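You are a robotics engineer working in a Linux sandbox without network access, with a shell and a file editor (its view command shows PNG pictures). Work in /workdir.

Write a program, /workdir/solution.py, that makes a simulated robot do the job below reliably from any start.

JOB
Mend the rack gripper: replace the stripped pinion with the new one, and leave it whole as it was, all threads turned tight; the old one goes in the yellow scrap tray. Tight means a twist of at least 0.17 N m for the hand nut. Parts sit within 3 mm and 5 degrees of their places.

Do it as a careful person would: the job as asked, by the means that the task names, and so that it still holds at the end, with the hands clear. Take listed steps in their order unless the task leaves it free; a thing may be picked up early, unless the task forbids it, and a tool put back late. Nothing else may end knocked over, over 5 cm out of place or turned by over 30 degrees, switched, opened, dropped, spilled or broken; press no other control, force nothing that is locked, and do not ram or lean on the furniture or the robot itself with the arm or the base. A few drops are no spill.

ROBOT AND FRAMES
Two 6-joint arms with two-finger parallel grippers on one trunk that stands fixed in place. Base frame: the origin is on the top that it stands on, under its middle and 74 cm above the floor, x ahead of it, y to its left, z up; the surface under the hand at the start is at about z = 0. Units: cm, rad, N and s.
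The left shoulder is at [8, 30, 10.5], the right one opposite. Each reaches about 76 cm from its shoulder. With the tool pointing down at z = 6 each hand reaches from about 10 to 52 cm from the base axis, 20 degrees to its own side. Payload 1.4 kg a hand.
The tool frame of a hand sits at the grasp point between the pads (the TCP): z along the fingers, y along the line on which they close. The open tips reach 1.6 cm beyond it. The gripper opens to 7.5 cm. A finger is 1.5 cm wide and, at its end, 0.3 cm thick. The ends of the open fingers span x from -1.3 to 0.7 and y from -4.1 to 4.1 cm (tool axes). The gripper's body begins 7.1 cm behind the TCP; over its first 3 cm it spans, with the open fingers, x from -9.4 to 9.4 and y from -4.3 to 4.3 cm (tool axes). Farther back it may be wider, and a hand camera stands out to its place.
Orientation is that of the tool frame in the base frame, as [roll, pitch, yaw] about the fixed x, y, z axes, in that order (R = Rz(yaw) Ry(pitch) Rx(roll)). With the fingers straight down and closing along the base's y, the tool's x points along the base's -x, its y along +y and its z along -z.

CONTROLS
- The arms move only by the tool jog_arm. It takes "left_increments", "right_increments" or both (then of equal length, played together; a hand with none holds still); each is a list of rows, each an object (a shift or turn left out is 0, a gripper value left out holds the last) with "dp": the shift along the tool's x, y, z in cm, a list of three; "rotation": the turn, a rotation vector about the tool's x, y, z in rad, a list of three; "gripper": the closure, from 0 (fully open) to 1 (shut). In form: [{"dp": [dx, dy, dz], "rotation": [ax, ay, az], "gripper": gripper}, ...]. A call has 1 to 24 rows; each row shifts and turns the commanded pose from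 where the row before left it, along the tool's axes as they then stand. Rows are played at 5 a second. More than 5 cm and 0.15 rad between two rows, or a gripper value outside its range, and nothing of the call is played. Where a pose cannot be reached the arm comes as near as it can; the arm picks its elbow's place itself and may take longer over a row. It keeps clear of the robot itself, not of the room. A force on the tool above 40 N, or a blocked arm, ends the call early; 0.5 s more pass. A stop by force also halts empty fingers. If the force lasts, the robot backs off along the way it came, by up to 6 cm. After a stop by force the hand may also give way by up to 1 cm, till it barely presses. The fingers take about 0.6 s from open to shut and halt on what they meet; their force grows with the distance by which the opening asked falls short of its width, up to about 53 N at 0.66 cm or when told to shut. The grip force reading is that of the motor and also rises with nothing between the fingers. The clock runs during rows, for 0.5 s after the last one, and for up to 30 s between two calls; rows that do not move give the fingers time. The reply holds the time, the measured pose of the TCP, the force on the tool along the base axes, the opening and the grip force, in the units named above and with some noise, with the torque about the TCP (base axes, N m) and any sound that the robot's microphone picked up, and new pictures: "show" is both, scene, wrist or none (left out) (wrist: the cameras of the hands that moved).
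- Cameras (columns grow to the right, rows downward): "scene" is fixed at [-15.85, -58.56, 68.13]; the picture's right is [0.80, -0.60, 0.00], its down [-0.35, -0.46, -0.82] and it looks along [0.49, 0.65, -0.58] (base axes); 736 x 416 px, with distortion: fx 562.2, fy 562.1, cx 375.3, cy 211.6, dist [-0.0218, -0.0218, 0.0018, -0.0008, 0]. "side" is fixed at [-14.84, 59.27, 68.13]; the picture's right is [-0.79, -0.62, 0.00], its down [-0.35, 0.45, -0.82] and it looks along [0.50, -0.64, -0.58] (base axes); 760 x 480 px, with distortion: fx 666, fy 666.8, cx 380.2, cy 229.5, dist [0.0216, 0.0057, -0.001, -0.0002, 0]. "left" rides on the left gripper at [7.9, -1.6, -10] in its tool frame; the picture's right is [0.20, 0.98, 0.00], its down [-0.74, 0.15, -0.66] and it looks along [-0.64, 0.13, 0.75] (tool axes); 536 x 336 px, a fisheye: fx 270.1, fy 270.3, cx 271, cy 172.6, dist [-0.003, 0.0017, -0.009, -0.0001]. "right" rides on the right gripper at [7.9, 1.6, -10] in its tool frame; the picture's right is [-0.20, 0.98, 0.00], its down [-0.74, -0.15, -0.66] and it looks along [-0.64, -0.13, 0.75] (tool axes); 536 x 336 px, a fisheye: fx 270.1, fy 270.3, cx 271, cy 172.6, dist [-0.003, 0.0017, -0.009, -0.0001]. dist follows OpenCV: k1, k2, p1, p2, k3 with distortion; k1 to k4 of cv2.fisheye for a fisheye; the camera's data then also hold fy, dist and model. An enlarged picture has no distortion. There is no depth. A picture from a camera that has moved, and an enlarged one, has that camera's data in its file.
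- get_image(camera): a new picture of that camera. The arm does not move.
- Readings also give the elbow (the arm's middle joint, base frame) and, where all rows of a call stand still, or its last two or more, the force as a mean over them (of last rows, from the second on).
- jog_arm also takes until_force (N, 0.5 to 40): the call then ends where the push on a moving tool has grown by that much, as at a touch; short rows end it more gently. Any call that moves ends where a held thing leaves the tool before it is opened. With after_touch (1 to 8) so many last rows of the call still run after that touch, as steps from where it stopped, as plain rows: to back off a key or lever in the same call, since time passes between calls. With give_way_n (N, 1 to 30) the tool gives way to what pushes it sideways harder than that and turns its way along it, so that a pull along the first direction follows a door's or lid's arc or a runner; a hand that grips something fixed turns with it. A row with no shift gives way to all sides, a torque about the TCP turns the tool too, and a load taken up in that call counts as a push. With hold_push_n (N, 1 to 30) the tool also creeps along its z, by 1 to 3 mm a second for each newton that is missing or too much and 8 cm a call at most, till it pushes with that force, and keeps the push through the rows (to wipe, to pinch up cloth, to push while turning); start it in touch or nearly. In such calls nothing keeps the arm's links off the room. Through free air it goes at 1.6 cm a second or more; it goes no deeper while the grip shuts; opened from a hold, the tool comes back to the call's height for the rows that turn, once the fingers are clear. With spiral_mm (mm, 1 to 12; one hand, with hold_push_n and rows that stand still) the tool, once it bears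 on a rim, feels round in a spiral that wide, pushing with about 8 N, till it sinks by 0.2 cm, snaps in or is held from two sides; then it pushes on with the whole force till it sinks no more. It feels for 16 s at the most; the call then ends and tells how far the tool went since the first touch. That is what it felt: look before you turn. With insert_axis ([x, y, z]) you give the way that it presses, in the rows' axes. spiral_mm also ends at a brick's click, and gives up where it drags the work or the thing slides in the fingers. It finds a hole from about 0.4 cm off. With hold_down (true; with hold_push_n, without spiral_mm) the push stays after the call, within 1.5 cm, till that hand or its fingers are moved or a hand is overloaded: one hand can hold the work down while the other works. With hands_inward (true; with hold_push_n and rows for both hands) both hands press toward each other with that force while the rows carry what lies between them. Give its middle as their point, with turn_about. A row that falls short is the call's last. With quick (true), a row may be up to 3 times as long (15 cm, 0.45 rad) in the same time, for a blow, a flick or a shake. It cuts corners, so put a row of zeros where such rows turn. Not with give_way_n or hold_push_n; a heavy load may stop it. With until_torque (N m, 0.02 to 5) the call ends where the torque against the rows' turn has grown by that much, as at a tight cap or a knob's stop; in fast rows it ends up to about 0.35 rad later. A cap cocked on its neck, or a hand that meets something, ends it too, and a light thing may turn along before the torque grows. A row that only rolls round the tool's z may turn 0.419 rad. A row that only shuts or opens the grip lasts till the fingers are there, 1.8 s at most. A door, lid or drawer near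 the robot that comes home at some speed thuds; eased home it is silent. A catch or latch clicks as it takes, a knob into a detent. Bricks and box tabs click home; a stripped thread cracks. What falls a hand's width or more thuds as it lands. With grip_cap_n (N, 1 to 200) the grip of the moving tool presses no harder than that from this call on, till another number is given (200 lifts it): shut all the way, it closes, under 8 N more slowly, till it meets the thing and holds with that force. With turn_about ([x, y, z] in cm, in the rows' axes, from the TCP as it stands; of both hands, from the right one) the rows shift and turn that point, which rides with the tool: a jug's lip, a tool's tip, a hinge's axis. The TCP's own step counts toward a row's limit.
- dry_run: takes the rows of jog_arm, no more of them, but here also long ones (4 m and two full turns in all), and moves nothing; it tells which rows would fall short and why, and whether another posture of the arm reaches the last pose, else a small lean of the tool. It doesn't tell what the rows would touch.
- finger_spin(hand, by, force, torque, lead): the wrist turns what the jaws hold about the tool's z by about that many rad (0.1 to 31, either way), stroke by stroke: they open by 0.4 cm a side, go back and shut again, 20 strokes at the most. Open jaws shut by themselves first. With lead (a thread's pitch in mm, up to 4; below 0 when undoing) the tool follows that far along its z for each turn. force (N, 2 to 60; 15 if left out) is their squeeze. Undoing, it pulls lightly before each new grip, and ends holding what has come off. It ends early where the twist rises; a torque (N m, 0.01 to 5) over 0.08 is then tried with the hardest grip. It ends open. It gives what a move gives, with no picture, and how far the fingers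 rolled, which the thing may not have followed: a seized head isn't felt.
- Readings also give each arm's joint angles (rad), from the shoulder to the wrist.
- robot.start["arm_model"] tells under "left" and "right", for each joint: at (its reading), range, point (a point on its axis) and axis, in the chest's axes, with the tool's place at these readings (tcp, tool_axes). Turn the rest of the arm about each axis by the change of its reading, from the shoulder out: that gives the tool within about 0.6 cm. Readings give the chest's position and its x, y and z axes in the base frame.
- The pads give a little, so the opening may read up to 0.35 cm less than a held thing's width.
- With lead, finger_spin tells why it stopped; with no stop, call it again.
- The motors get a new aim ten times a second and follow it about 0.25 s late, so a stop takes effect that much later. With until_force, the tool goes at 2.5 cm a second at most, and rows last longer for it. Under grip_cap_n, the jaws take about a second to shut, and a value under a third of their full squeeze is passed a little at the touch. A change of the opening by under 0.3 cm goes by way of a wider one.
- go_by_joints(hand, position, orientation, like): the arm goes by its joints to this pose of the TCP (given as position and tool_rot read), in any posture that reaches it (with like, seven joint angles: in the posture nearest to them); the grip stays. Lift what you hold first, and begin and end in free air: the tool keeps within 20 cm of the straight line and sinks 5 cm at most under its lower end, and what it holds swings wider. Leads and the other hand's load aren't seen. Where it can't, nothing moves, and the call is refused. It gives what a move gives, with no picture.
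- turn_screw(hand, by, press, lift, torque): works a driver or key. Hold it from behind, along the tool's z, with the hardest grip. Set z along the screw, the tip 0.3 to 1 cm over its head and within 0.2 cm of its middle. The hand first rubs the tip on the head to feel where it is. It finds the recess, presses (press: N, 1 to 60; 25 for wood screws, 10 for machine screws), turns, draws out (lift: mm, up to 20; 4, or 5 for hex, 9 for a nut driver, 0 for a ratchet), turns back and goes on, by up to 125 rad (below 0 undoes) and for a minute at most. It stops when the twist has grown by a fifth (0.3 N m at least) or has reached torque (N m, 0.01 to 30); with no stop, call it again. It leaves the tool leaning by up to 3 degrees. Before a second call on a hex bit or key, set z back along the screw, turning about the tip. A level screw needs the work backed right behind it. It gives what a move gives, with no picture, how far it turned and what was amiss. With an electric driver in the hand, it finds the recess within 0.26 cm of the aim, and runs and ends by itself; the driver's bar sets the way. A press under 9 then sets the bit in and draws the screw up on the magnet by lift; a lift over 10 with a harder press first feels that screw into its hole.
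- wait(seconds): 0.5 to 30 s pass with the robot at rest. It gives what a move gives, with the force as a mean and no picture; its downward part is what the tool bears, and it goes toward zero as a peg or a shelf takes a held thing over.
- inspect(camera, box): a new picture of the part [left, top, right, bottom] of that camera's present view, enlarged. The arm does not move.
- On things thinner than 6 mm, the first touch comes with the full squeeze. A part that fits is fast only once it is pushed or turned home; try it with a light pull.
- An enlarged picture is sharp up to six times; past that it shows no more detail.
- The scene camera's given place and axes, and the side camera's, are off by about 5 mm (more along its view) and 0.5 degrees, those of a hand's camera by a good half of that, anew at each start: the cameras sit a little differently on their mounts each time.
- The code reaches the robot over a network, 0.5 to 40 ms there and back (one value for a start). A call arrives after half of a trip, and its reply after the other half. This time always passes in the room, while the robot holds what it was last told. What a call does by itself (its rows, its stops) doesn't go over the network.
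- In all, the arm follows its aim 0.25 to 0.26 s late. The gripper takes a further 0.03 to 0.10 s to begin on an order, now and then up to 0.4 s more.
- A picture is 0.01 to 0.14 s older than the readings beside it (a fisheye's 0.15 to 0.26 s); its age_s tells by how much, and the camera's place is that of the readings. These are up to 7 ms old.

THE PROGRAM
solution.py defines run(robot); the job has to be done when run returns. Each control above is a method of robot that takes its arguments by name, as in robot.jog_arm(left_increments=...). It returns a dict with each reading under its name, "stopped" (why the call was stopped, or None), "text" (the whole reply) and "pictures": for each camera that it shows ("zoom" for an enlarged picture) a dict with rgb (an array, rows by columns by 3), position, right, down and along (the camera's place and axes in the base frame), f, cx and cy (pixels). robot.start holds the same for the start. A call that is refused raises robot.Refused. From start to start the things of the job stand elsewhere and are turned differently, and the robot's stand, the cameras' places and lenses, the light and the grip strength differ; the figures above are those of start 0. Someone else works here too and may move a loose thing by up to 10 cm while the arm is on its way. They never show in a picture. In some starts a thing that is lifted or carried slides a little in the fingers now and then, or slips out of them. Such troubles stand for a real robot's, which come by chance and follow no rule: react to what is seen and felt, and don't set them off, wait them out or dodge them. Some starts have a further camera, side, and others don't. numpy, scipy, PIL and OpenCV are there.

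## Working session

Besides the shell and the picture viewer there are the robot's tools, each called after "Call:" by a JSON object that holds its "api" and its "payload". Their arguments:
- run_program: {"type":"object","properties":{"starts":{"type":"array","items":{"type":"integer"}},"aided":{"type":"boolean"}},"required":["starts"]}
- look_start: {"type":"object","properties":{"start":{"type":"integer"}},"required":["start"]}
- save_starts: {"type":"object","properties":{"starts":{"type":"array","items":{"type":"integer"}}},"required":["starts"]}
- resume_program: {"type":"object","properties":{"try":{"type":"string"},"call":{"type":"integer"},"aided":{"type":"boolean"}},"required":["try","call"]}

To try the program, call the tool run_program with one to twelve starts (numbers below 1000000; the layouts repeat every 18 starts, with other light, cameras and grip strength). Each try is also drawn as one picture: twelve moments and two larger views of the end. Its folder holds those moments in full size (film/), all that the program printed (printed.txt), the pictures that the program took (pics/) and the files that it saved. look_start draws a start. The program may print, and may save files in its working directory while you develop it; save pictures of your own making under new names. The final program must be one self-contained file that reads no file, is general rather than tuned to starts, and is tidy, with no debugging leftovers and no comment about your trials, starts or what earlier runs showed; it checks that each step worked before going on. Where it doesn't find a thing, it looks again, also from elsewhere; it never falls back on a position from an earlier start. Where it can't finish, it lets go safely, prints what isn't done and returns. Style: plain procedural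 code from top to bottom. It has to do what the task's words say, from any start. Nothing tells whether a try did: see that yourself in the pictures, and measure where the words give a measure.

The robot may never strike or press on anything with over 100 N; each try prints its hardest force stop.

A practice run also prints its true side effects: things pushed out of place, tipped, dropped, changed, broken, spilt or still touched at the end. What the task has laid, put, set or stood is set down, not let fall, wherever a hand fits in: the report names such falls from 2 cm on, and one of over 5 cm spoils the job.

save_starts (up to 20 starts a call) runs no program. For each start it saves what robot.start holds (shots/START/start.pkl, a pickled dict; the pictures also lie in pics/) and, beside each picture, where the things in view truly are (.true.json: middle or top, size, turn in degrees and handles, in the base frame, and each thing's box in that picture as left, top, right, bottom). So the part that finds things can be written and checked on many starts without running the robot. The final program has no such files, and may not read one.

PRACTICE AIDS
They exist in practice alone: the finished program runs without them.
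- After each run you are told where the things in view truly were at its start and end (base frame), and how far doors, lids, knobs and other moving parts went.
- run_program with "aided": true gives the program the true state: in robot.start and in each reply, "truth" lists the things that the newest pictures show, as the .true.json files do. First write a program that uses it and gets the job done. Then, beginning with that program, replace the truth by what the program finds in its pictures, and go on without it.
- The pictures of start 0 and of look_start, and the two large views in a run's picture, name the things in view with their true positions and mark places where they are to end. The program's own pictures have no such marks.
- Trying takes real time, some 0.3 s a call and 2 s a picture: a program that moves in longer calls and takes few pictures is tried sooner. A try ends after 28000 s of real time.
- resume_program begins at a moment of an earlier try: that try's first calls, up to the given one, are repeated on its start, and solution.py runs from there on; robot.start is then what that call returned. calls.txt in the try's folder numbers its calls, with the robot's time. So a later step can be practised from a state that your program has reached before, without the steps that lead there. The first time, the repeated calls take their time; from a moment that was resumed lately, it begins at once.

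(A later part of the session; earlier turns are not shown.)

```bash
cd /workdir && cp dev/old/v27/sol.py solution.py; cat > dev/s_low.py <<'EOF'
import re,sys,glob
for d in sorted(glob.glob('/workdir/runs/'+sys.argv[1]+'_*')):
    print('\n==',d[14:]);L=open(d+'/log.txt').read().split('\n');out=''
    for i,l in enumerate(L):
        if 'INJECTED' in l:out+='\n%s inj %s'%(l.split()[0],re.search(r'at (\S+)',l)[1]);name=re.search(r'drop of (.*) at',l)[1]
        elif '!!!!!' in l:
            w=l.split('!!!!! ')[1].split('|')[0]
            if 'INJECTED' not in ''.join(L[i-3:i]):out+=' !%s(%s)'%('_'.join(w.split()[2:5]),l.split()[0])
            else:
                t=next((re.search(r'true (\[.*t\d+)',x) for x in L[i:] if re.search(r'(sight|search) \w+ %s.*true \['%name,x)),None)
                if t:out+=' '+t[1].replace(', ',',')
        elif re.search(r' search \w+ ',l):out+=' S%s'%('+' if '] True q' in l else '-')
        elif re.search(r'sight \w+ .* True q',l):out+=' s'
        elif 'pick_up' in l:out+=' P'+l.split()[3][0]+('' if l.endswith('True') else '~')
        elif 'THING housing' in l and int(l.split()[0])>5:out+=' H'+l.split('housing ')[1].replace(', ',',')[:-3]
        elif '=====' in l and 'trouble' not in l:out+=' ='+l.split()[0]
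    print(out.replace(' S- S- S- S-',' S4-').replace(' s s s',' s'))
EOF
python3 dev/s_low.py 041 | cut -c1-600
```

```text
== 041_start0
 s =23
59 inj 0.4 [25.0,6.8,7.1] y-147 t90; [32.3,5.0,6.6] y-90 t0 s S+ Pl~ s Pl s =112 Pl s s
123 inj 0.4 [22.0,-4.4,0.7] y28 t180; [32.3,5.0,6.6] y-90 t0 s Pl s =159 !have_no_proper(185) !have_no_proper(197)
214 inj 1.8 [-7.5,27.9,0.7] y-130 t180; [32.3,5.0,6.6] y-90 t0 s Pl !arm_did_not(229) Pl !arm_did_not(247) Pl !arm_did_not(265) Pl !arm_did_not(283) Pl !arm_did_not(301) Pl !arm_did_not(319) Pl !arm_did_not(337) =337 =339 H[29.0,4.9,3.6] y-90
376 inj 3.8 [-7.5,27.9,0.7] y-130 t180; [30.4,4.4,6.8] y91 t23 S+ Pl~ s Pl s =431 Pl s s
442 inj 0.5 [-7.5,27.9,0.7] y-130 t180; [31.3,3.4,6.6] y98 t0 S+ Pl~ s s Pl s =507 H[29.0,5.0,3.6] y-90 !arm_did_not(520)
541 inj 0.2 [-7.5,27.9,0.7] y-130 t180; [31.6,6.8,7.1] y23 t90 S4- S+ Pl~ s s Pl s =622 Pl s
633 inj 3.7 [-7.5,27.9,0.7] y-130 t180; [29.9,0.9,5.3] y157 t90 S- S- S+ Pl~ s S- S- S+ Pl~ S- S- S+ Pr~

== 041_start13
 s =23 s =65 s =108 Pl s =132 Pr s =166 Pl s =197 Pl
208 inj 4.1 [26.7,3.5,6.4] y18 t3 s S- S+ Pl s =249 Pl s s
262 inj 1.9 [27.7,3.3,6.3] y48 t3 S- S+ Pl s =309 Pl
317 inj 0.0 [29.0,5.0,5.3] y113 t0 s Pl s =353 Pl s s
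368 inj 0.1 [29.0,5.0,5.3] y61 t0 s =384 Pl
394 inj 2.0 [28.6,5.0,6.5] y60 t23 S+ Pl s =435 Pl s s
461 inj 1.9 [25.3,2.6,6.4] y15 t0 s s S- S+ Pl s =503 Pl
514 inj 4.1 [27.9,3.9,6.3] y69 t17 S- S+ Pl~ s Pl s =578 Pl s s
591 inj 3.9 [14.7,-5.5,1.2] y123 t121 S- S+ Pl~ s s !have_no_proper(617) S+ Pl~ s s !have_no_proper(646)

== 041_start17
 s =23
58 inj 3.3 [20.7,10.0,6.6] y-90 t0; [25.3,10.8,6.7] y-105 t5 S+ Pl~ s =96 Pl s s
109 inj 0.3 [20.7,10.0,6.6] y-90 t0; [26.4,11.6,7.1] y126 t90 S+ Pl~ s s Pl s =176 !arm_did_not(187) H[24.0,10.0,3.6] y-89 !arm_did_not(198) !arm_did_not(211) H[24.2,9.7,3.6] y-78 !arm_did_not(224) H[24.3,9.7,3.6] y-78 !arm_did_not(237) !arm_did_not(249) H[24.3,9.8,3.6] y-78 !arm_did_not(261) H[24.3,9.8,3.6] y-77 !arm_did_not(273) !arm_did_not(285) H[24.4,9.8,3.6] y-77 !arm_did_not(297) =297 =299 H[24.3,9.8,3.6] y-77 H[24.3,9.9,3.6] y-77 H[24.3,9.9,3.6] y-78
330 inj 0.3 [22.0,10.7,7.1] y-14 t90; [27.5,10.6,7.2] y69 t0 S- S- S- S+ Pl~ s s !arm_did_not(366) !arm_did_not(368) !arm_did_not(370) !arm_did_not(372) !arm_did_not(374) !arm_did_not(376) !arm_did_not(378) !arm_did_not(380) !arm_did_not(382) =382 !arm_did_not(384) !arm_did_not(386) !arm_did_not(388) !arm_did_not(390) !arm_did_not(392) !arm_did_not(394) !arm_did_not(396) !arm_did_not(398) !arm_did_not(400) !arm_did_not(402) =402

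== 041_start3
 s =23 s =75 H[24.1,0.0,3.6] y-90 H[24.2,-0.1,3.6] y-89 s =120 Pr s =145 Pr
159 inj 3.9 [24.7,-4.1,6.0] y89 t117 S- S- S+ Pr~ S- S+ Pr~ S- S+ Pl~ S- S+ Pl~ s S+ Pr~ S- S- S+ Pr~ S+ Pr~ S+ Pr~ !pinion_cannot_be(340) S+ Pr~ S- S+ Pr~ S4- S4- S4- S- S- S- !pinion_is_nowhere(494)

== 041_start5
 s =23 s =68 Pr s s
79 inj 0.2 [20.7,-5.0,7.2] y78 t0; [27.3,-5.0,6.6] y-90 t0 s s =91 !arm_did_not(101)
120 inj 0.3 [20.7,-5.0,7.2] y-50 t0; [27.3,-5.0,6.6] y-90 t0 s s !arm_did_not(141) !arm_did_not(153) !arm_did_not(165) s =192 Pr s s
201 inj 4.5 [14.9,-2.2,0.7] y126 t0; [27.3,-5.0,6.6] y-90 t0 s Pr s s H[23.9,-5.0,3.6] y-90 s =245 !arm_did_not(254) H[21.8,-1.2,3.6] y-8
273 inj 0.3 [19.3,-5.1,6.6] y-85 t0; [22.3,2.0,6.6] y-8 t0 s !hand's_camera_does(284) s S+ Pr s s =331 Pr s s
340 inj 3.5 [17.9,-8.3,0.7] y-134 t0; [22.3,2.0,6.6] y-8 t0 s Pr s Pr~ s Pr s H[21.8,-1.3,3.6] y-8 s =391 !arm_did_not(401) !arm_did_not(411) !arm_did_not(423) !arm_did_not(433) !arm_did_not(445) !arm_did_not(457) !arm_did_not(469) !arm_did_not(481) H[21.8,-1.4,3.6] y-8 !arm_did_not(491)
508 inj 0.4 =508 =510 H[21.8,-1.3,3.6] y-8
546 inj 2.2 [21.4,-4.8,7.3] y167 t25; [22.6,-2.2,7.0] y136 t160 S+ Pr~ s =579 Pr s s
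592 inj 1.0 [20.1,-0.3,6.6] y-151 t0; [22.7,-2.2,7.0] y134 t160 S+ Pr~ s Pr s s !nut_does_not(645) S+ Pr~ s s

== 041_start7
 s =25 s =71 s =117 Pl s =139 Pl
153 inj 2.2 [29.0,4.9,6.3] y-105 t6 s Pl s =186 Pl s s
195 inj 1.9 [26.0,2.7,6.4] y-142 t0 S+ Pl s =229 Pl
239 inj 0.1 [29.0,5.0,5.3] y-87 t0 s Pl s =270 Pl s s
279 inj 3.7 [13.0,3.6,1.2] y80 t124 S+ Pl~ s s S+ Pl~ s s !have_no_proper(330) S+ Pl~ s s !have_no_proper(348) S- S- S+ Pl~ s S- S- S- S+ Pl~ s s !have_no_proper(395) S- S- S+ Pl~ s !have_no_proper(421) S- S- S- S+ Pl~ s !have_no_proper(451) S4- S4- S- S+ Pl~ s s
```

```bash
cd /workdir && f() { awk -v a=$2 -v b=$3 '$1>=a && $1<=b' runs/041_start$1/log.txt | grep -v -E "sight s|RACKS|noted|dry" | cut -c1-${4:-200}; echo; }; f 17 166 200; f 5 245 258; f 0 150 187
```

```text
166   280     glide left [26.57 10.62  8.5 ] y-127.8 t179.1 err [ 0.05 -0.05  0.37 -0.06 -0.07 -0.01] F[-1.4, -1.9, 5.1] Mz0.0 o2.38 g58.7
166   280   press_home False [8.9, 0.6, 1.2] y-100 t0; [24.0, 10.0, 5.3] y-87 t0 [24.0, 10.0, 5.6] y-90 t0 [24.7, 11.8, 7.0] y-90 t0; [23.3, 8.2, 7.0] y90 t0
167   282     glide left [26.57 10.62  9.75] y-127.8 t179.1 err [-0.07  0.18 -0.25  0.53  0.1   0.  ] F[-0.1, -0.7, -1.0] Mz-0.01 o2.38 g58.6
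168   284     arrive left [26.46 10.62  9.55] y-127.8 t179.1 err [ 0.01 -0.01  0.29 -0.09 -0.3   0.1 ]
169   284   bearings q0.74 [ 0.01 -0.01 -0.01  0.02  0.03 -0.04] err [ 0.01 -0.01  0.29 -0.09 -0.3   0.1 ]
170   284   hold True q0.90 [ 0.    0.   -0.   -0.06  0.02 -0.  ] [26.56 10.65  7.99] y-76.2 t0.3 true [20.7, 10.0, 6.6] y-90 t0; [27.3, 10.0, 8.6] y56 t1
171   286     glide left [26.46 10.62  8.49] y-127.8 t179.1 err [ 0.03 -0.06 -0.11 -0.17 -0.24 -0.21] F[-1.7, 0.3, 2.9] Mz-0.02 o2.38 g58.7
172   288     glide left [26.46 10.62  8.09] y-127.8 t179.1 err [ 0.04 -0.05  0.28 -0.17 -0.24 -0.21] F[-0.8, -0.2, 5.7] Mz0.02 o2.38 g58.4
172   288   press_home True [8.9, 0.6, 1.2] y-100 t0; [24.0, 10.0, 5.3] y-87 t0 [24.0, 10.0, 5.6] y-90 t0 [24.7, 11.8, 7.0] y-90 t0; [23.3, 8.2, 7.0] y90 t0
174   290     glide left [26.46 10.62 10.59] y-127.8 t179.1 err [-0.05  0.25 -0.44  0.53  0.16 -0.26] F[0.1, 1.1, -1.5] Mz0.01 o3.56 g0.0
175   290   bearings q0.72 [-0.03 -0.03 -0.02  0.   -0.24 -0.02] err [-0.05  0.25 -0.44  0.53  0.16 -0.26]
176   290   sight left far nut True q0.81 c1.00 [26.64 10.68  6.55] y0.9 t0.0 true [20.7, 10.0, 6.6] y-90 t0; [27.3, 10.0, 7.2] y55 t0
176   290 ===== put_on far nut real 578
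178   290   tray spot 1.0 [ 18.67 -10.27   0.4 ] y-0.0 t0.0
178   290   tray spot 5.8 [ 21.  -12.2   0.4] y-0.0 t0.0
179   290 spot far nut [14. 14.  0.] y0.9 t0.0
181   298     arrive left [26.64 10.68 10.15] y0.9 t180.0 err [ 0.09 -0.09  0.26 -0.46 -0.16  0.24]
182   298   bearings q0.75 [ 0.02  0.03  0.17 -0.88  0.29 -0.15] err [ 0.09 -0.09  0.26 -0.46 -0.16  0.24]
183   300     arrive left [26.64 10.68 10.15] y0.9 t180.0 err [ 0.   -0.13 -0.13  0.04  0.36 -0.18]
184   300   bearings q0.75 [ 0.02  0.01  0.03  0.07 -0.02  0.02] err [ 0.   -0.13 -0.13  0.04  0.36 -0.18]
185   302     glide left [26.64 10.68  8.4 ] y0.9 t180.0 err [-0.04  0.11 -0.14  0.11  0.18 -0.16] F[1.1, 0.3, -0.1] Mz-0.01 o3.56 g0.2
186   306     stroke err [-0.1   0.04  0.14  0.1  -0.32 -0.25] F[-0.6, 0.9, -0.6] Mz0.04 o3.56 g0.1 [20.7, 10.0, 6.6] y-90 t0; [27.3, 10.0, 7.2] y55 t0
187   308 STOPPED stopped in row 7 (left hand): the held thing left the tool; the commanded pose is now the measured one
187   308 !!!!! the left arm did not get there: stopped in row 7 (left hand): the held thing left the tool; the commanded pose is now the measured one | nuts [20.7, 10.0, 6.6] y-90 t0; [27.3, 10.0, 7.
187   308 ===== trouble real 603
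189   310     glide left [27.06  8.85 13.  ] y-87.4 t175.8 err [-0.54  0.48 -0.05  0.92  0.55 -0.88] F[-0.5, 0.0, -0.5] Mz0.02 o2.64 g0.1
191   310   tray spot 1.0 [ 18.67 -10.27   0.4 ] y-0.0 t0.0
191   310   tray spot 5.8 [ 21.12 -12.16   0.4 ] y-0.0 t0.0
192   310 spot far nut [14. 14.  0.] y0.9 t0.0
194   317     arrive left [26.64 10.68 10.15] y0.9 t180.0 err [-0.01 -0.01  0.34 -0.06 -0.1  -0.44]
195   317   bearings q0.75 [-0.04 -0.05 -0.04 -0.1  -0.02 -0.16] err [-0.01 -0.01  0.34 -0.06 -0.1  -0.44]
196   319     glide left [26.64 10.68  8.4 ] y0.9 t180.0 err [-0.05  0.06  0.   -0.17 -0.24 -0.37] F[-0.4, -0.4, 0.6] Mz0.0 o3.56 g0.1
197   322     stroke err [ 0.04  0.07  0.03  0.19 -0.56 -0.19] F[0.5, 0.0, 0.9] Mz0.03 o3.56 g0.1 [20.7, 10.0, 6.6] y-90 t0; [27.3, 10.0, 7.2] y56 t0
198   325 THING housing [24.0, 10.0, 3.6] y-89 t0
198   325 STOPPED stopped in row 9 (left hand): the held thing left the tool; the commanded pose is now the measured one
198   325 !!!!! the left arm did not get there: stopped in row 9 (left hand): the held thing left the tool; the commanded pose is now the measured one | nuts [20.7, 10.0, 6.6] y-89 t0; [27.3, 10.1, 7.
198   325 ===== trouble real 629
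200   328     glide left [25.23 12.94 13.  ] y-50.5 t174.5 err [ 0.05 -0.13 -0.35 -0.51 -0.45 -0.4 ] F[-0.8, 0.2, -1.3] Mz0.0 o2.38 g0.1

245   377   sight right near nut True q0.82 c1.00 [21.25 -5.1   6.55] y-0.5 t0.0 true [20.6, -5.1, 7.2] y126 t0; [27.2, -5.0, 6.6] y-90 t0
245   377 ===== put_on near nut real 670
247   377   tray spot 6.3 [ 23.5 -36.8   0.4] y-0.0 t0.0
247   377   tray spot 4.4 [ 23.64 -35.49   0.4 ] y-0.0 t0.0
247   377 spot near nut [15.2 -2.   0. ] y-0.5 t0.0
248   384     arrive right [21.25 -5.1  10.15] y-0.5 t180.0 err [ 0.15  0.14  0.32  0.33 -0.15  0.12]
249   384   bearings q0.78 [-0.1  -0.08  0.12  0.22  0.01 -0.06] err [ 0.15  0.13  0.32  0.33 -0.15  0.12]
250   386     arrive right [21.25 -5.1  10.15] y-0.5 t180.0 err [-0.05 -0.06 -0.28 -0.41  0.29 -0.44]
251   386   bearings q0.77 [-0.02  0.03 -0.    0.07  0.04  0.04] err [-0.05 -0.06 -0.28 -0.41  0.29 -0.44]
252   388     glide right [21.25 -5.1   8.4 ] y-0.5 t180.0 err [ 0.06  0.04  0.19  0.15 -0.27  0.39] F[-0.7, -0.1, 0.7] Mz-0.02 o3.53 g0.1
253   390     stroke err [-0.02 -0.17  0.28  0.04 -0.27 -0.01] F[1.2, 0.8, -0.1] Mz-0.01 o3.53 g0.1 [20.6, -5.1, 7.2] y126 t0; [27.2, -5.0, 6.6] y-90 t0
254   393 STOPPED stopped in row 9 (right hand): the held thing left the tool; the commanded pose is now the measured one
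254   393 !!!!! the right arm did not get there: stopped in row 9 (right hand): the held thing left the tool; the commanded pose is now the measured one | nuts [20.6, -5.1, 7.2] y123 t0; [27.2, -5.0, 
254   393 ===== trouble real 692
256   396     glide right [21.85 -3.49 13.  ] y54.7 t175.5 err [-0.18 -0.45 -0.27 -1.23  0.75 -0.29] F[-0.3, 0.1, -0.6] Mz0.03 o2.32 g0.1
258   396   tray spot 3.7 [ 23.87 -33.27   0.4 ] y-0.0 t0.0
258   396   tray spot 4.2 [ 23.38 -36.33   0.4 ] y-0.0 t0.0
258   396 spot near nut [15.2 -2.   0. ] y-0.5 t0.0

150   260   hold True q0.67 [-0.  0.  0. -0.  0. -0.] [25.38  4.84  7.66] y0.3 t0.2 true [25.6, 4.9, 8.7] y29 t180; [32.3, 5.0, 6.6] y-90 t0
151   263     arrive left [25.44  4.89  9.66] y-128.1 t179.8 err [ 0.01 -0.03  0.11 -0.15 -0.01 -0.05]
152   263   bearings q0.74 [ 0.04  0.01 -0.01 -0.   -0.03  0.08] err [ 0.01 -0.03  0.11 -0.15 -0.01 -0.05]
153   263   hold True q0.72 [-0.   -0.    0.    0.07  0.01  0.  ] [25.52  4.88  7.79] y0.6 t0.1 true [25.7, 4.9, 8.8] y29 t180; [32.3, 5.0, 6.6] y-90 t0
154   266     glide left [25.44  4.89  8.61] y-128.1 t179.8 err [0.01 0.02 0.12 0.06 0.04 0.04] F[0.4, -0.4, 1.3] Mz0.03 o2.23 g51.9
155   267     glide left [25.44  4.89  8.21] y-128.1 t179.8 err [0.   0.06 0.14 0.09 0.08 0.04] F[-0.8, -0.2, 0.6] Mz0.01 o2.23 g51.7
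155   267   press_home True [31.1, 22.9, 1.2] y-179 t0; [29.0, 5.0, 5.3] y-90 t0 [29.0, 5.0, 5.6] y-90 t0 [29.7, 6.8, 7.0] y-90 t0; [28.3, 3.2, 7.0] y90 t0
157   270     glide left [25.44  4.89 10.71] y-128.1 t179.8 err [-0.04  0.18 -0.12  0.59  0.09 -0.07] F[-0.2, 0.4, -1.9] Mz0.0 o3.52 g0.1
158   270   bearings q0.71 [ 0.06 -0.   -0.05 -0.04 -0.06  0.15] err [-0.04  0.18 -0.12  0.59  0.09 -0.07]
159   270   sight left near nut True q0.71 c1.00 [25.48  4.9   5.95] y0.6 t0.0 true [25.7, 5.0, 6.6] y29 t180; [32.3, 5.0, 6.6] y-90 t0
159   270 ===== put_on near nut real 507
161   270   tray spot 3.0 [ 38.16 -22.8    0.4 ] y-0.0 t0.0
161   270   tray spot 1.0 [ 47.2 -25.2   0.4] y-0.0 t0.0
161   270 spot near nut [19.2  4.8  0. ] y0.6 t0.0
163   279     arrive left [25.48  4.9   9.55] y0.6 t180.0 err [ 0.04 -0.1   0.36 -0.65 -0.33  0.08]
164   279   bearings q0.72 [-0.17  0.01  0.09  0.22 -0.62 -0.07] err [ 0.04 -0.09  0.36 -0.65 -0.32  0.08]
165   281     arrive left [25.48  4.9   9.55] y0.6 t180.0 err [ 0.01 -0.1  -0.07  0.14  0.29  0.07]
166   281   bearings q0.71 [-0.01 -0.01  0.02 -0.13  0.05  0.02] err [ 0.01 -0.1  -0.07  0.14  0.29  0.07]
167   284     glide left [25.48  4.9   7.8 ] y0.6 t180.0 err [-0.07  0.07 -0.11  0.03  0.12  0.14] F[0.0, -0.5, 0.2] Mz0.01 o3.52 g0.1
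168   288     stroke err [ 0.04  0.19 -0.07  0.13 -0.44  0.01] F[1.1, -0.2, -0.4] Mz0.0 o3.52 g0.1 [25.7, 5.0, 6.6] y29 t180; [32.3, 5.0, 6.6] y-90 t0
169   291     stroke err [-0.05 -0.11 -0.   -0.02  0.18 -0.04] F[0.4, -0.9, 0.9] Mz0.0 o2.22 g52.4 [25.8, 5.0, 6.9] y-94 t179; [32.3, 5.0, 6.6] y-90 t0
170   296     stroke err [0.14 0.13 0.01 0.23 0.09 0.12] F[-0.1, -0.1, 0.7] Mz0.04 o3.52 g0.0 [25.7, 4.9, 6.6] y-93 t180; [32.3, 5.0, 6.6] y-90 t0
171   299     stroke err [-0.11 -0.14  0.03 -0.18  0.25 -0.04] F[1.2, -1.8, 1.0] Mz-0.01 o2.35 g44.3 [25.7, 5.0, 6.9] y145 t179; [32.3, 5.0, 6.6] y-90 t0
172   304     stroke err [ 0.05  0.05  0.1   0.08 -0.04 -0.16] F[-0.2, 0.1, 1.0] Mz-0.02 o3.55 g0.1 [25.7, 5.0, 6.6] y145 t180; [32.3, 5.0, 6.6] y-90 t0
173   307     stroke err [-0.07 -0.09 -0.02  0.04  0.03 -0.09] F[1.5, -1.6, 0.0] Mz-0.03 o2.37 g43.1 [25.7, 5.0, 6.8] y24 t179; [32.3, 5.0, 6.6] y-90 t0
174   311     stroke err [ 0.01  0.09 -0.01 -0.05 -0.06  0.12] F[0.6, 0.4, -0.2] Mz0.02 o3.57 g0.0 [25.7, 5.0, 6.6] y24 t180; [32.3, 5.0, 6.6] y-90 t0
175   315     stroke err [-0.04 -0.03 -0.03  0.11  0.18 -0.09] F[1.4, -1.6, 1.2] Mz-0.03 o2.22 g51.9 [25.7, 5.0, 6.8] y-95 t179; [32.3, 5.0, 6.6] y-90 t0
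176   319     stroke err [-0.02 -0.1  -0.02 -0.2  -0.2  -0.05] F[-1.3, 0.6, 0.7] Mz-0.01 o3.61 g0.1 [25.7, 5.0, 6.6] y-95 t180; [32.3, 5.0, 6.6] y-90 t0
177   323     stroke err [-0.05  0.01  0.01  0.07  0.39 -0.04] F[1.9, -1.6, 0.6] Mz-0.02 o2.29 g52.8 [25.7, 5.0, 6.9] y139 t179; [32.3, 5.0, 6.6] y-90 t0
178   327     stroke err [ 0.15 -0.06  0.08  0.02 -0.05 -0.05] F[0.0, -1.1, 0.7] Mz0.02 o3.58 g0.0 [25.7, 5.0, 6.6] y139 t180; [32.3, 5.0, 6.6] y-90 t0
179   331     stroke err [-0.12 -0.12  0.2  -0.54  0.15  0.08] F[2.2, -2.5, -0.1] Mz-0.02 o2.37 g52.9 [25.7, 5.0, 7.0] y15 t179; [32.3, 5.0, 6.6] y-90 t0
180   335     stroke err [-0.07 -0.    0.15  0.16  0.2   0.01] F[0.0, -0.3, 1.4] Mz0.0 o3.57 g0.0 [25.7, 5.0, 6.6] y16 t180; [32.3, 5.0, 6.6] y-90 t0
181   339     stroke err [-0.01  0.11 -0.06  0.09  0.13 -0.09] F[1.7, -1.2, 1.7] Mz-0.03 o2.26 g52.1 [25.7, 5.0, 6.6] y-88 t178; [32.3, 5.0, 6.6] y-90 t0
182   343     stroke err [-0.    0.06 -0.01  0.06  0.07 -0.05] F[0.7, -1.3, 0.3] Mz0.0 o3.57 g0.1 [25.7, 5.0, 6.6] y-88 t180; [32.3, 5.0, 6.6] y-90 t0
183   347     stroke err [-0.   -0.02  0.06  0.09  0.57  0.08] F[1.1, -1.7, 0.4] Mz0.0 o2.37 g42.7 [25.7, 5.0, 6.9] y150 t178; [32.3, 5.0, 6.6] y-90 t0
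184   351     stroke err [ 0.01  0.14  0.25 -0.    0.06  0.01] F[-0.5, 0.0, 0.2] Mz-0.01 o3.57 g0.0 [25.7, 5.0, 6.6] y151 t180; [32.3, 5.0, 6.6] y-90 t0
185   355     stroke err [ 0.05 -0.06  0.04 -0.12 -0.04 -0.04] F[0.8, -0.3, 1.7] Mz-0.01 o1.57 g0.1 [25.7, 4.9, 6.6] y-138 t180; [32.3, 5.0, 6.6] y-90 t0
185   355 !!!!! the fingers have no proper hold of the near nut | nuts [25.7, 4.9, 6.6] y-138 t180; [32.3, 5.0, 6.6] y-90 t0 | cover [29.0, 5.0, 5.6] y-90 t0 | old [29.0, 5.0, 5.3] y-90 t0 | new [31.1
185   355 ===== trouble real 646
187   357     glide left [25.48  4.9  13.  ] y63.6 t180.0 err [-0.06  0.09 -0.33  0.31  0.35  0.31] F[0.0, 0.9, -1.5] Mz-0.06 o2.38 g0.0
```

```bash
cd /workdir && f() { awk -v a=$2 -v b=$3 '$1>=a && $1<=b' runs/041_start$1/log.txt | grep -E "stroke|glide|STOPPED|sight r|TEXT|=====|INJ" | sed 's/; \[27.3, -5.0, 6.6\] y-90 t0//; s/the commanded pose.*//' | cut -c1-${4:-165}; echo; }; f 5 44 58; f 5 79 183
```

```text
 44    97     stroke err [ 0.    0.    0.02 -0.05  0.06 -0.16] F[0.0, 0.0, 0.3] Mz-0.01 o3.53 g0.0 [20.7, -5.0, 7.0] y-102 t0
 45   100     stroke err [-0.11 -0.04  0.05 -0.21  0.48 -0.69] F[-0.5, -0.3, 2.4] Mz-0.09 o2.38 g43.4 [20.7, -5.0, 7.1] y136 t0
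 46   105     stroke err [-0.03  0.01 -0.18 -0.19  0.19 -0.16] F[1.3, 2.1, 0.4] Mz0.02 o3.58 g0.1 [20.7, -5.0, 7.1] y136 t0
 47   108     stroke err [-0.06 -0.03 -0.14  0.07  0.29 -0.53] F[0.3, 1.3, 0.5] Mz-0.07 o2.27 g49.8 [20.7, -5.0, 7.1] y16 t0
 48   112     stroke err [ 0.05 -0.08 -0.16 -0.11  0.02  0.18] F[-1.2, -0.7, 0.3] Mz0.01 o3.56 g0.1 [20.7, -5.0, 7.1] y17 t0
 49   116     stroke err [-0.25 -0.04 -0.07  0.08  0.58 -0.23] F[-0.7, 0.9, -0.5] Mz-0.05 o2.24 g48.7 [20.7, -5.0, 7.2] y-108 t0
 50   117     glide right [21.25 -5.1   8.95] y178.8 t180.0 err [-0.25 -0.12 -0.6  -0.15  0.63  0.23] F[-0.6, 0.4, -6.1] Mz0.03 o2.24 g47.8
 51   122     stroke err [-0.02  0.06  0.07 -0.    0.09 -0.16] F[-0.1, 0.1, 0.3] Mz-0.02 o3.56 g0.1 [20.7, -5.0, 7.2] y-108 t0
 52   126     stroke err [-0.04 -0.03  0.13  0.39 -0.08  0.1 ] F[0.0, 1.6, 1.7] Mz-0.03 o2.38 g42.4 [20.7, -5.0, 7.2] y130 t0
 53   127     glide right [21.25 -5.1   8.95] y178.8 t180.0 err [-0.08 -0.11  0.01  0.11  0.04  0.27] F[-0.8, -1.6, -1.6] Mz-0.01 o2.38 g42.0
 54   128     glide right [21.25 -5.1   9.5 ] y178.8 t180.0 err [-0.06 -0.11 -0.04  0.06  0.16  0.27] F[0.1, -0.5, -1.6] Mz0.02 o2.38 g42.2
 55   129     glide right [21.25 -5.1  10.  ] y178.8 t180.0 err [-0.07 -0.12  0.01 -0.17  0.16  0.33] F[-0.3, -0.1, -1.3] Mz0.01 o2.38 g41.8

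 79   164 INJECTED drop of near nut at 0.2 [21.15, -5.66, 11.54]
 79   164 ===== trouble real 306
 81   166     glide right [21.11 -5.06 13.  ] y128.3 t179.6 err [-0.09 -0.2  -0.45 -0.49  0.34  0.11] F[-0.3, 0.3, -0.7] Mz-0.01 o2.38 g0.1
 89   172   sight right near nut False q0.23 c1.00 [32.8 -2.   0. ] y-0.0 t0.0 true [20.7, -5.0, 7.2] y78 t0
 91   172   sight right near nut True q0.86 c1.00 [21.25 -5.1   6.55] y-0.5 t0.0 true [20.7, -5.0, 7.2] y78 t0
 91   172 ===== put_on near nut real 329
 99   185     glide right [21.25 -5.1   8.4 ] y-0.5 t180.0 err [ 0.03  0.08  0.19  0.38 -0.26  0.17] F[0.6, -0.5, 0.1] Mz-0.02 o3.5 g0.0
100   188     stroke err [ 0.08 -0.09  0.19  0.22 -0.45 -0.47] F[-0.6, 0.0, 0.7] Mz-0.03 o3.5 g0.1 [20.7, -5.0, 7.2] y78 t0
101   190 STOPPED stopped in row 9 (right hand): the held thing left the tool; 
101   190 ===== trouble real 353
103   193     glide right [21.99 -3.58 13.  ] y52.1 t175.5 err [-0.01 -0.33 -0.3  -0.91  0.6  -0.52] F[-0.2, 0.0, -1.3] Mz-0.02 o2.32 g0.0
113   205     glide right [21.25 -5.1   8.4 ] y-0.5 t180.0 err [ 0.03 -0.04 -0.24 -0.24  0.    0.09] F[0.3, 0.0, 0.9] Mz-0.03 o3.53 g0.0
114   208     stroke err [ 0.14 -0.06 -0.29 -0.28 -0.08 -0.39] F[0.6, -0.2, 0.3] Mz-0.01 o3.53 g0.3 [20.7, -5.0, 7.2] y71 t0
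115   211     stroke err [-0.21 -0.05 -0.13 -0.17  0.49 -0.11] F[-0.3, 1.4, 1.6] Mz-0.03 o2.38 g43.5 [20.7, -5.0, 7.3] y-50 t1
116   212     glide right [21.25 -5.1   8.95] y178.8 t180.0 err [-0.23 -0.12 -0.38 -0.29  0.49  0.  ] F[0.7, 0.3, -1.0] Mz-0.03 o2.38 g42.7
117   214     glide right [21.25 -5.1   9.5 ] y178.8 t180.0 err [-0.21 -0.09 -0.38 -0.18  0.43  0.  ] F[0.1, 1.0, -1.0] Mz0.0 o2.38 g43.4
118   215     glide right [21.25 -5.1  10.  ] y178.8 t180.0 err [-0.19 -0.18 -0.39 -0.29  0.49  0.  ] F[-0.7, -0.4, -0.6] Mz-0.04 o2.38 g42.7
120   217 INJECTED drop of near nut at 0.3 [21.07, -5.85, 11.33]
120   217 ===== trouble real 397
122   219     glide right [21.03 -5.31 13.  ] y178.8 t179.4 err [ 0.07 -0.05  0.18 -0.06 -0.11 -0.06] F[-0.1, 0.6, 0.3] Mz-0.01 o2.38 g0.0
129   225   sight right near nut False q0.26 c1.00 [32.8 -2.   0. ] y-0.0 t0.0 true [20.7, -5.0, 7.2] y-50 t0
131   225   sight right near nut True q0.74 c1.00 [21.25 -5.1   6.55] y-0.5 t0.0 true [20.7, -5.0, 7.2] y-50 t0
139   238     glide right [21.25 -5.1   8.4 ] y-0.5 t180.0 err [ 0.16  0.01  0.07  0.31 -0.42  0.08] F[0.0, 0.5, 1.8] Mz0.0 o3.58 g0.2
140   240     stroke err [ 0.14 -0.02  0.5   0.31 -0.79 -0.44] F[0.7, -0.2, 1.2] Mz0.0 o3.58 g0.0 [20.7, -5.0, 7.2] y-50 t0
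141   243 STOPPED stopped in row 10 (right hand): the held thing left the tool; 
141   243 ===== trouble real 441
143   245     glide right [21.62 -3.58 13.  ] y65.0 t175.7 err [-0.01 -0.22 -0.09 -0.41  0.21 -0.52] F[-0.9, -1.2, -1.5] Mz0.0 o2.6 g0.0
151   256     glide right [21.25 -5.1   8.4 ] y-0.5 t180.0 err [ 0.05  0.03  0.04 -0.13 -0.23 -0.15] F[0.1, 0.3, 0.9] Mz0.02 o3.5 g0.0
152   258     stroke err [ 0.03  0.05 -0.12 -0.18 -0.25 -0.16] F[-0.4, 0.9, 1.1] Mz0.0 o3.5 g0.0 [20.7, -5.0, 7.2] y-55 t0
153   261 STOPPED stopped in row 10 (right hand): the held thing left the tool; 
153   261 ===== trouble real 467
155   264     glide right [21.58 -3.51 13.  ] y69.7 t175.9 err [-0.1  -0.34 -0.27 -1.05  0.62 -0.51] F[-0.4, 0.2, -1.3] Mz-0.01 o2.3 g0.0
163   274     glide right [21.25 -5.1   8.4 ] y-0.5 t180.0 err [ 0.09 -0.04  0.05 -0.02 -0.13  0.12] F[-0.3, 0.7, 0.6] Mz-0.01 o3.5 g0.1
164   277     stroke err [ 0.18  0.02 -0.08  0.09 -0.27 -0.35] F[-0.1, -1.7, -0.6] Mz0.0 o3.5 g0.1 [20.7, -5.0, 7.2] y-51 t0
165   279 STOPPED stopped in row 10 (right hand): the held thing left the tool; 
165   279 ===== trouble real 495
167   282     glide right [21.77 -3.52 13.  ] y61.2 t175.8 err [-0.09 -0.38 -0.24 -0.99  0.46 -0.87] F[-0.1, 0.1, -0.6] Mz0.02 o2.38 g0.1
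175   292     glide right [21.25 -5.1   8.4 ] y-0.5 t180.0 err [ 0.08 -0.05 -0.09 -0.45 -0.06  0.21] F[0.7, -0.7, 0.9] Mz-0.01 o3.58 g0.0
176   295     stroke err [-0.02 -0.29 -0.1  -0.41  0.1  -0.32] F[0.8, 0.9, 0.0] Mz0.0 o3.58 g0.0 [20.7, -5.0, 7.2] y-60 t0
177   298     stroke err [-0.31 -0.05 -0.04 -0.64  0.91 -0.2 ] F[0.2, 1.2, 1.3] Mz-0.03 o2.38 g41.0 [20.7, -5.0, 7.2] y179 t1
178   299     glide right [21.25 -5.1   8.95] y178.8 t180.0 err [-0.25 -0.11 -0.27 -0.42  0.78 -0.03] F[-2.2, -0.4, -1.1] Mz-0.02 o2.38 g40.8
179   301     glide right [21.25 -5.1   9.5 ] y178.8 t180.0 err [-0.16 -0.04 -0.36 -0.31  0.66 -0.03] F[-0.5, -1.9, -1.6] Mz0.0 o2.38 g40.5
180   302     glide right [21.25 -5.1  10.  ] y178.8 t180.0 err [-0.18 -0.08 -0.38 -0.25  0.72 -0.03] F[-0.5, 1.1, -1.5] Mz-0.01 o2.38 g40.3
183   307     glide right [15.2  -2.    3.81] y126.7 t178.9 err [-0.26  0.13 -0.04  0.14  0.48 -0.16] F[-0.3, -0.2, 1.2] Mz0.04 o2.38 g40.9
```

```bash
cd /workdir; cmp solution.py dev/old/v27/sol.py && echo same_as_v27; wc -l dev/p*.py solution.py dev/sol.py; diff dev/old/v27/sol.py dev/sol.py
```

```text
same_as_v27
    42 dev/p0_head.py
   129 dev/p1_geometry.py
    97 dev/p2_shapes.py
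   232 dev/p3_vision.py
   171 dev/p4_arms.py
   231 dev/p5_ways.py
   287 dev/p6_looking.py
   107 dev/p7_finding.py
   378 dev/p8_handling.py
   183 dev/p9_job.py
     6 dev/pk.py
  1856 solution.py
  1857 dev/sol.py
  5576 total
1153c1153
<         tilts, ways, yaws = (0.25, 0.5, 0.8, 1.1), 8, np.arange(18) * np.pi / 18
---
>         tilts, ways, yaws = np.arange(1, 8) * 0.17, 8, np.arange(18) * np.pi / 18
1158c1158
<     return [turn(tip) @ turn([0, 0, yaw]) for tip in tips for yaw in yaws]
---
>     return [turn([0, 0, yaw]) @ turn(tip) for tip in tips for yaw in yaws]
1171c1171
<         if borne and (part["colour"] != "tinted" or facing(picture, T) > 0.45):
---
>         if borne and (part["colour"] != "tinted" or facing(picture, T) > 0.3):
1321,1322c1321,1322
< def can_serve(robot, room, arm, part, pose, need):
<     """Tells whether the arm can take the part at this pose, and bring it there if it holds it now."""
---
> def can_serve(robot, room, arms, part, pose, need):
>     """Tells whether each arm can take the part at this pose, turned as the first would bring it if it holds it now."""
1324,1326c1324,1326
<         if arm["held"] is part:
<             placing_for(robot, room, arm, pose)
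<         return grasp_for(robot, room, arm, part, pose, need) is not None
---
>         if arms[0]["held"] is part:
>             pose = upright(pose[:3, 3], heading(placing_for(robot, room, arms[0], pose) @ arms[0]["hold"]))
>         return all(grasp_for(robot, room, arm, part, pose, need) is not None for arm in arms)
1331c1331
<     """A bare place near the housing where each of the arms can set the part down and take it again."""
---
>     """A fresh, bare place near the housing where each of the arms can set the part down and take it again."""
1335a1336
>     costs += 10 * (length(GRID - part["pose"][:2, 3]) < 3)
1347c1348
<             if left.min() < np.inf and all(can_serve(robot, room, arm, part, pose, need) for arm in arms):
---
>             if left.min() < np.inf and can_serve(robot, room, arms, part, pose, need):
```

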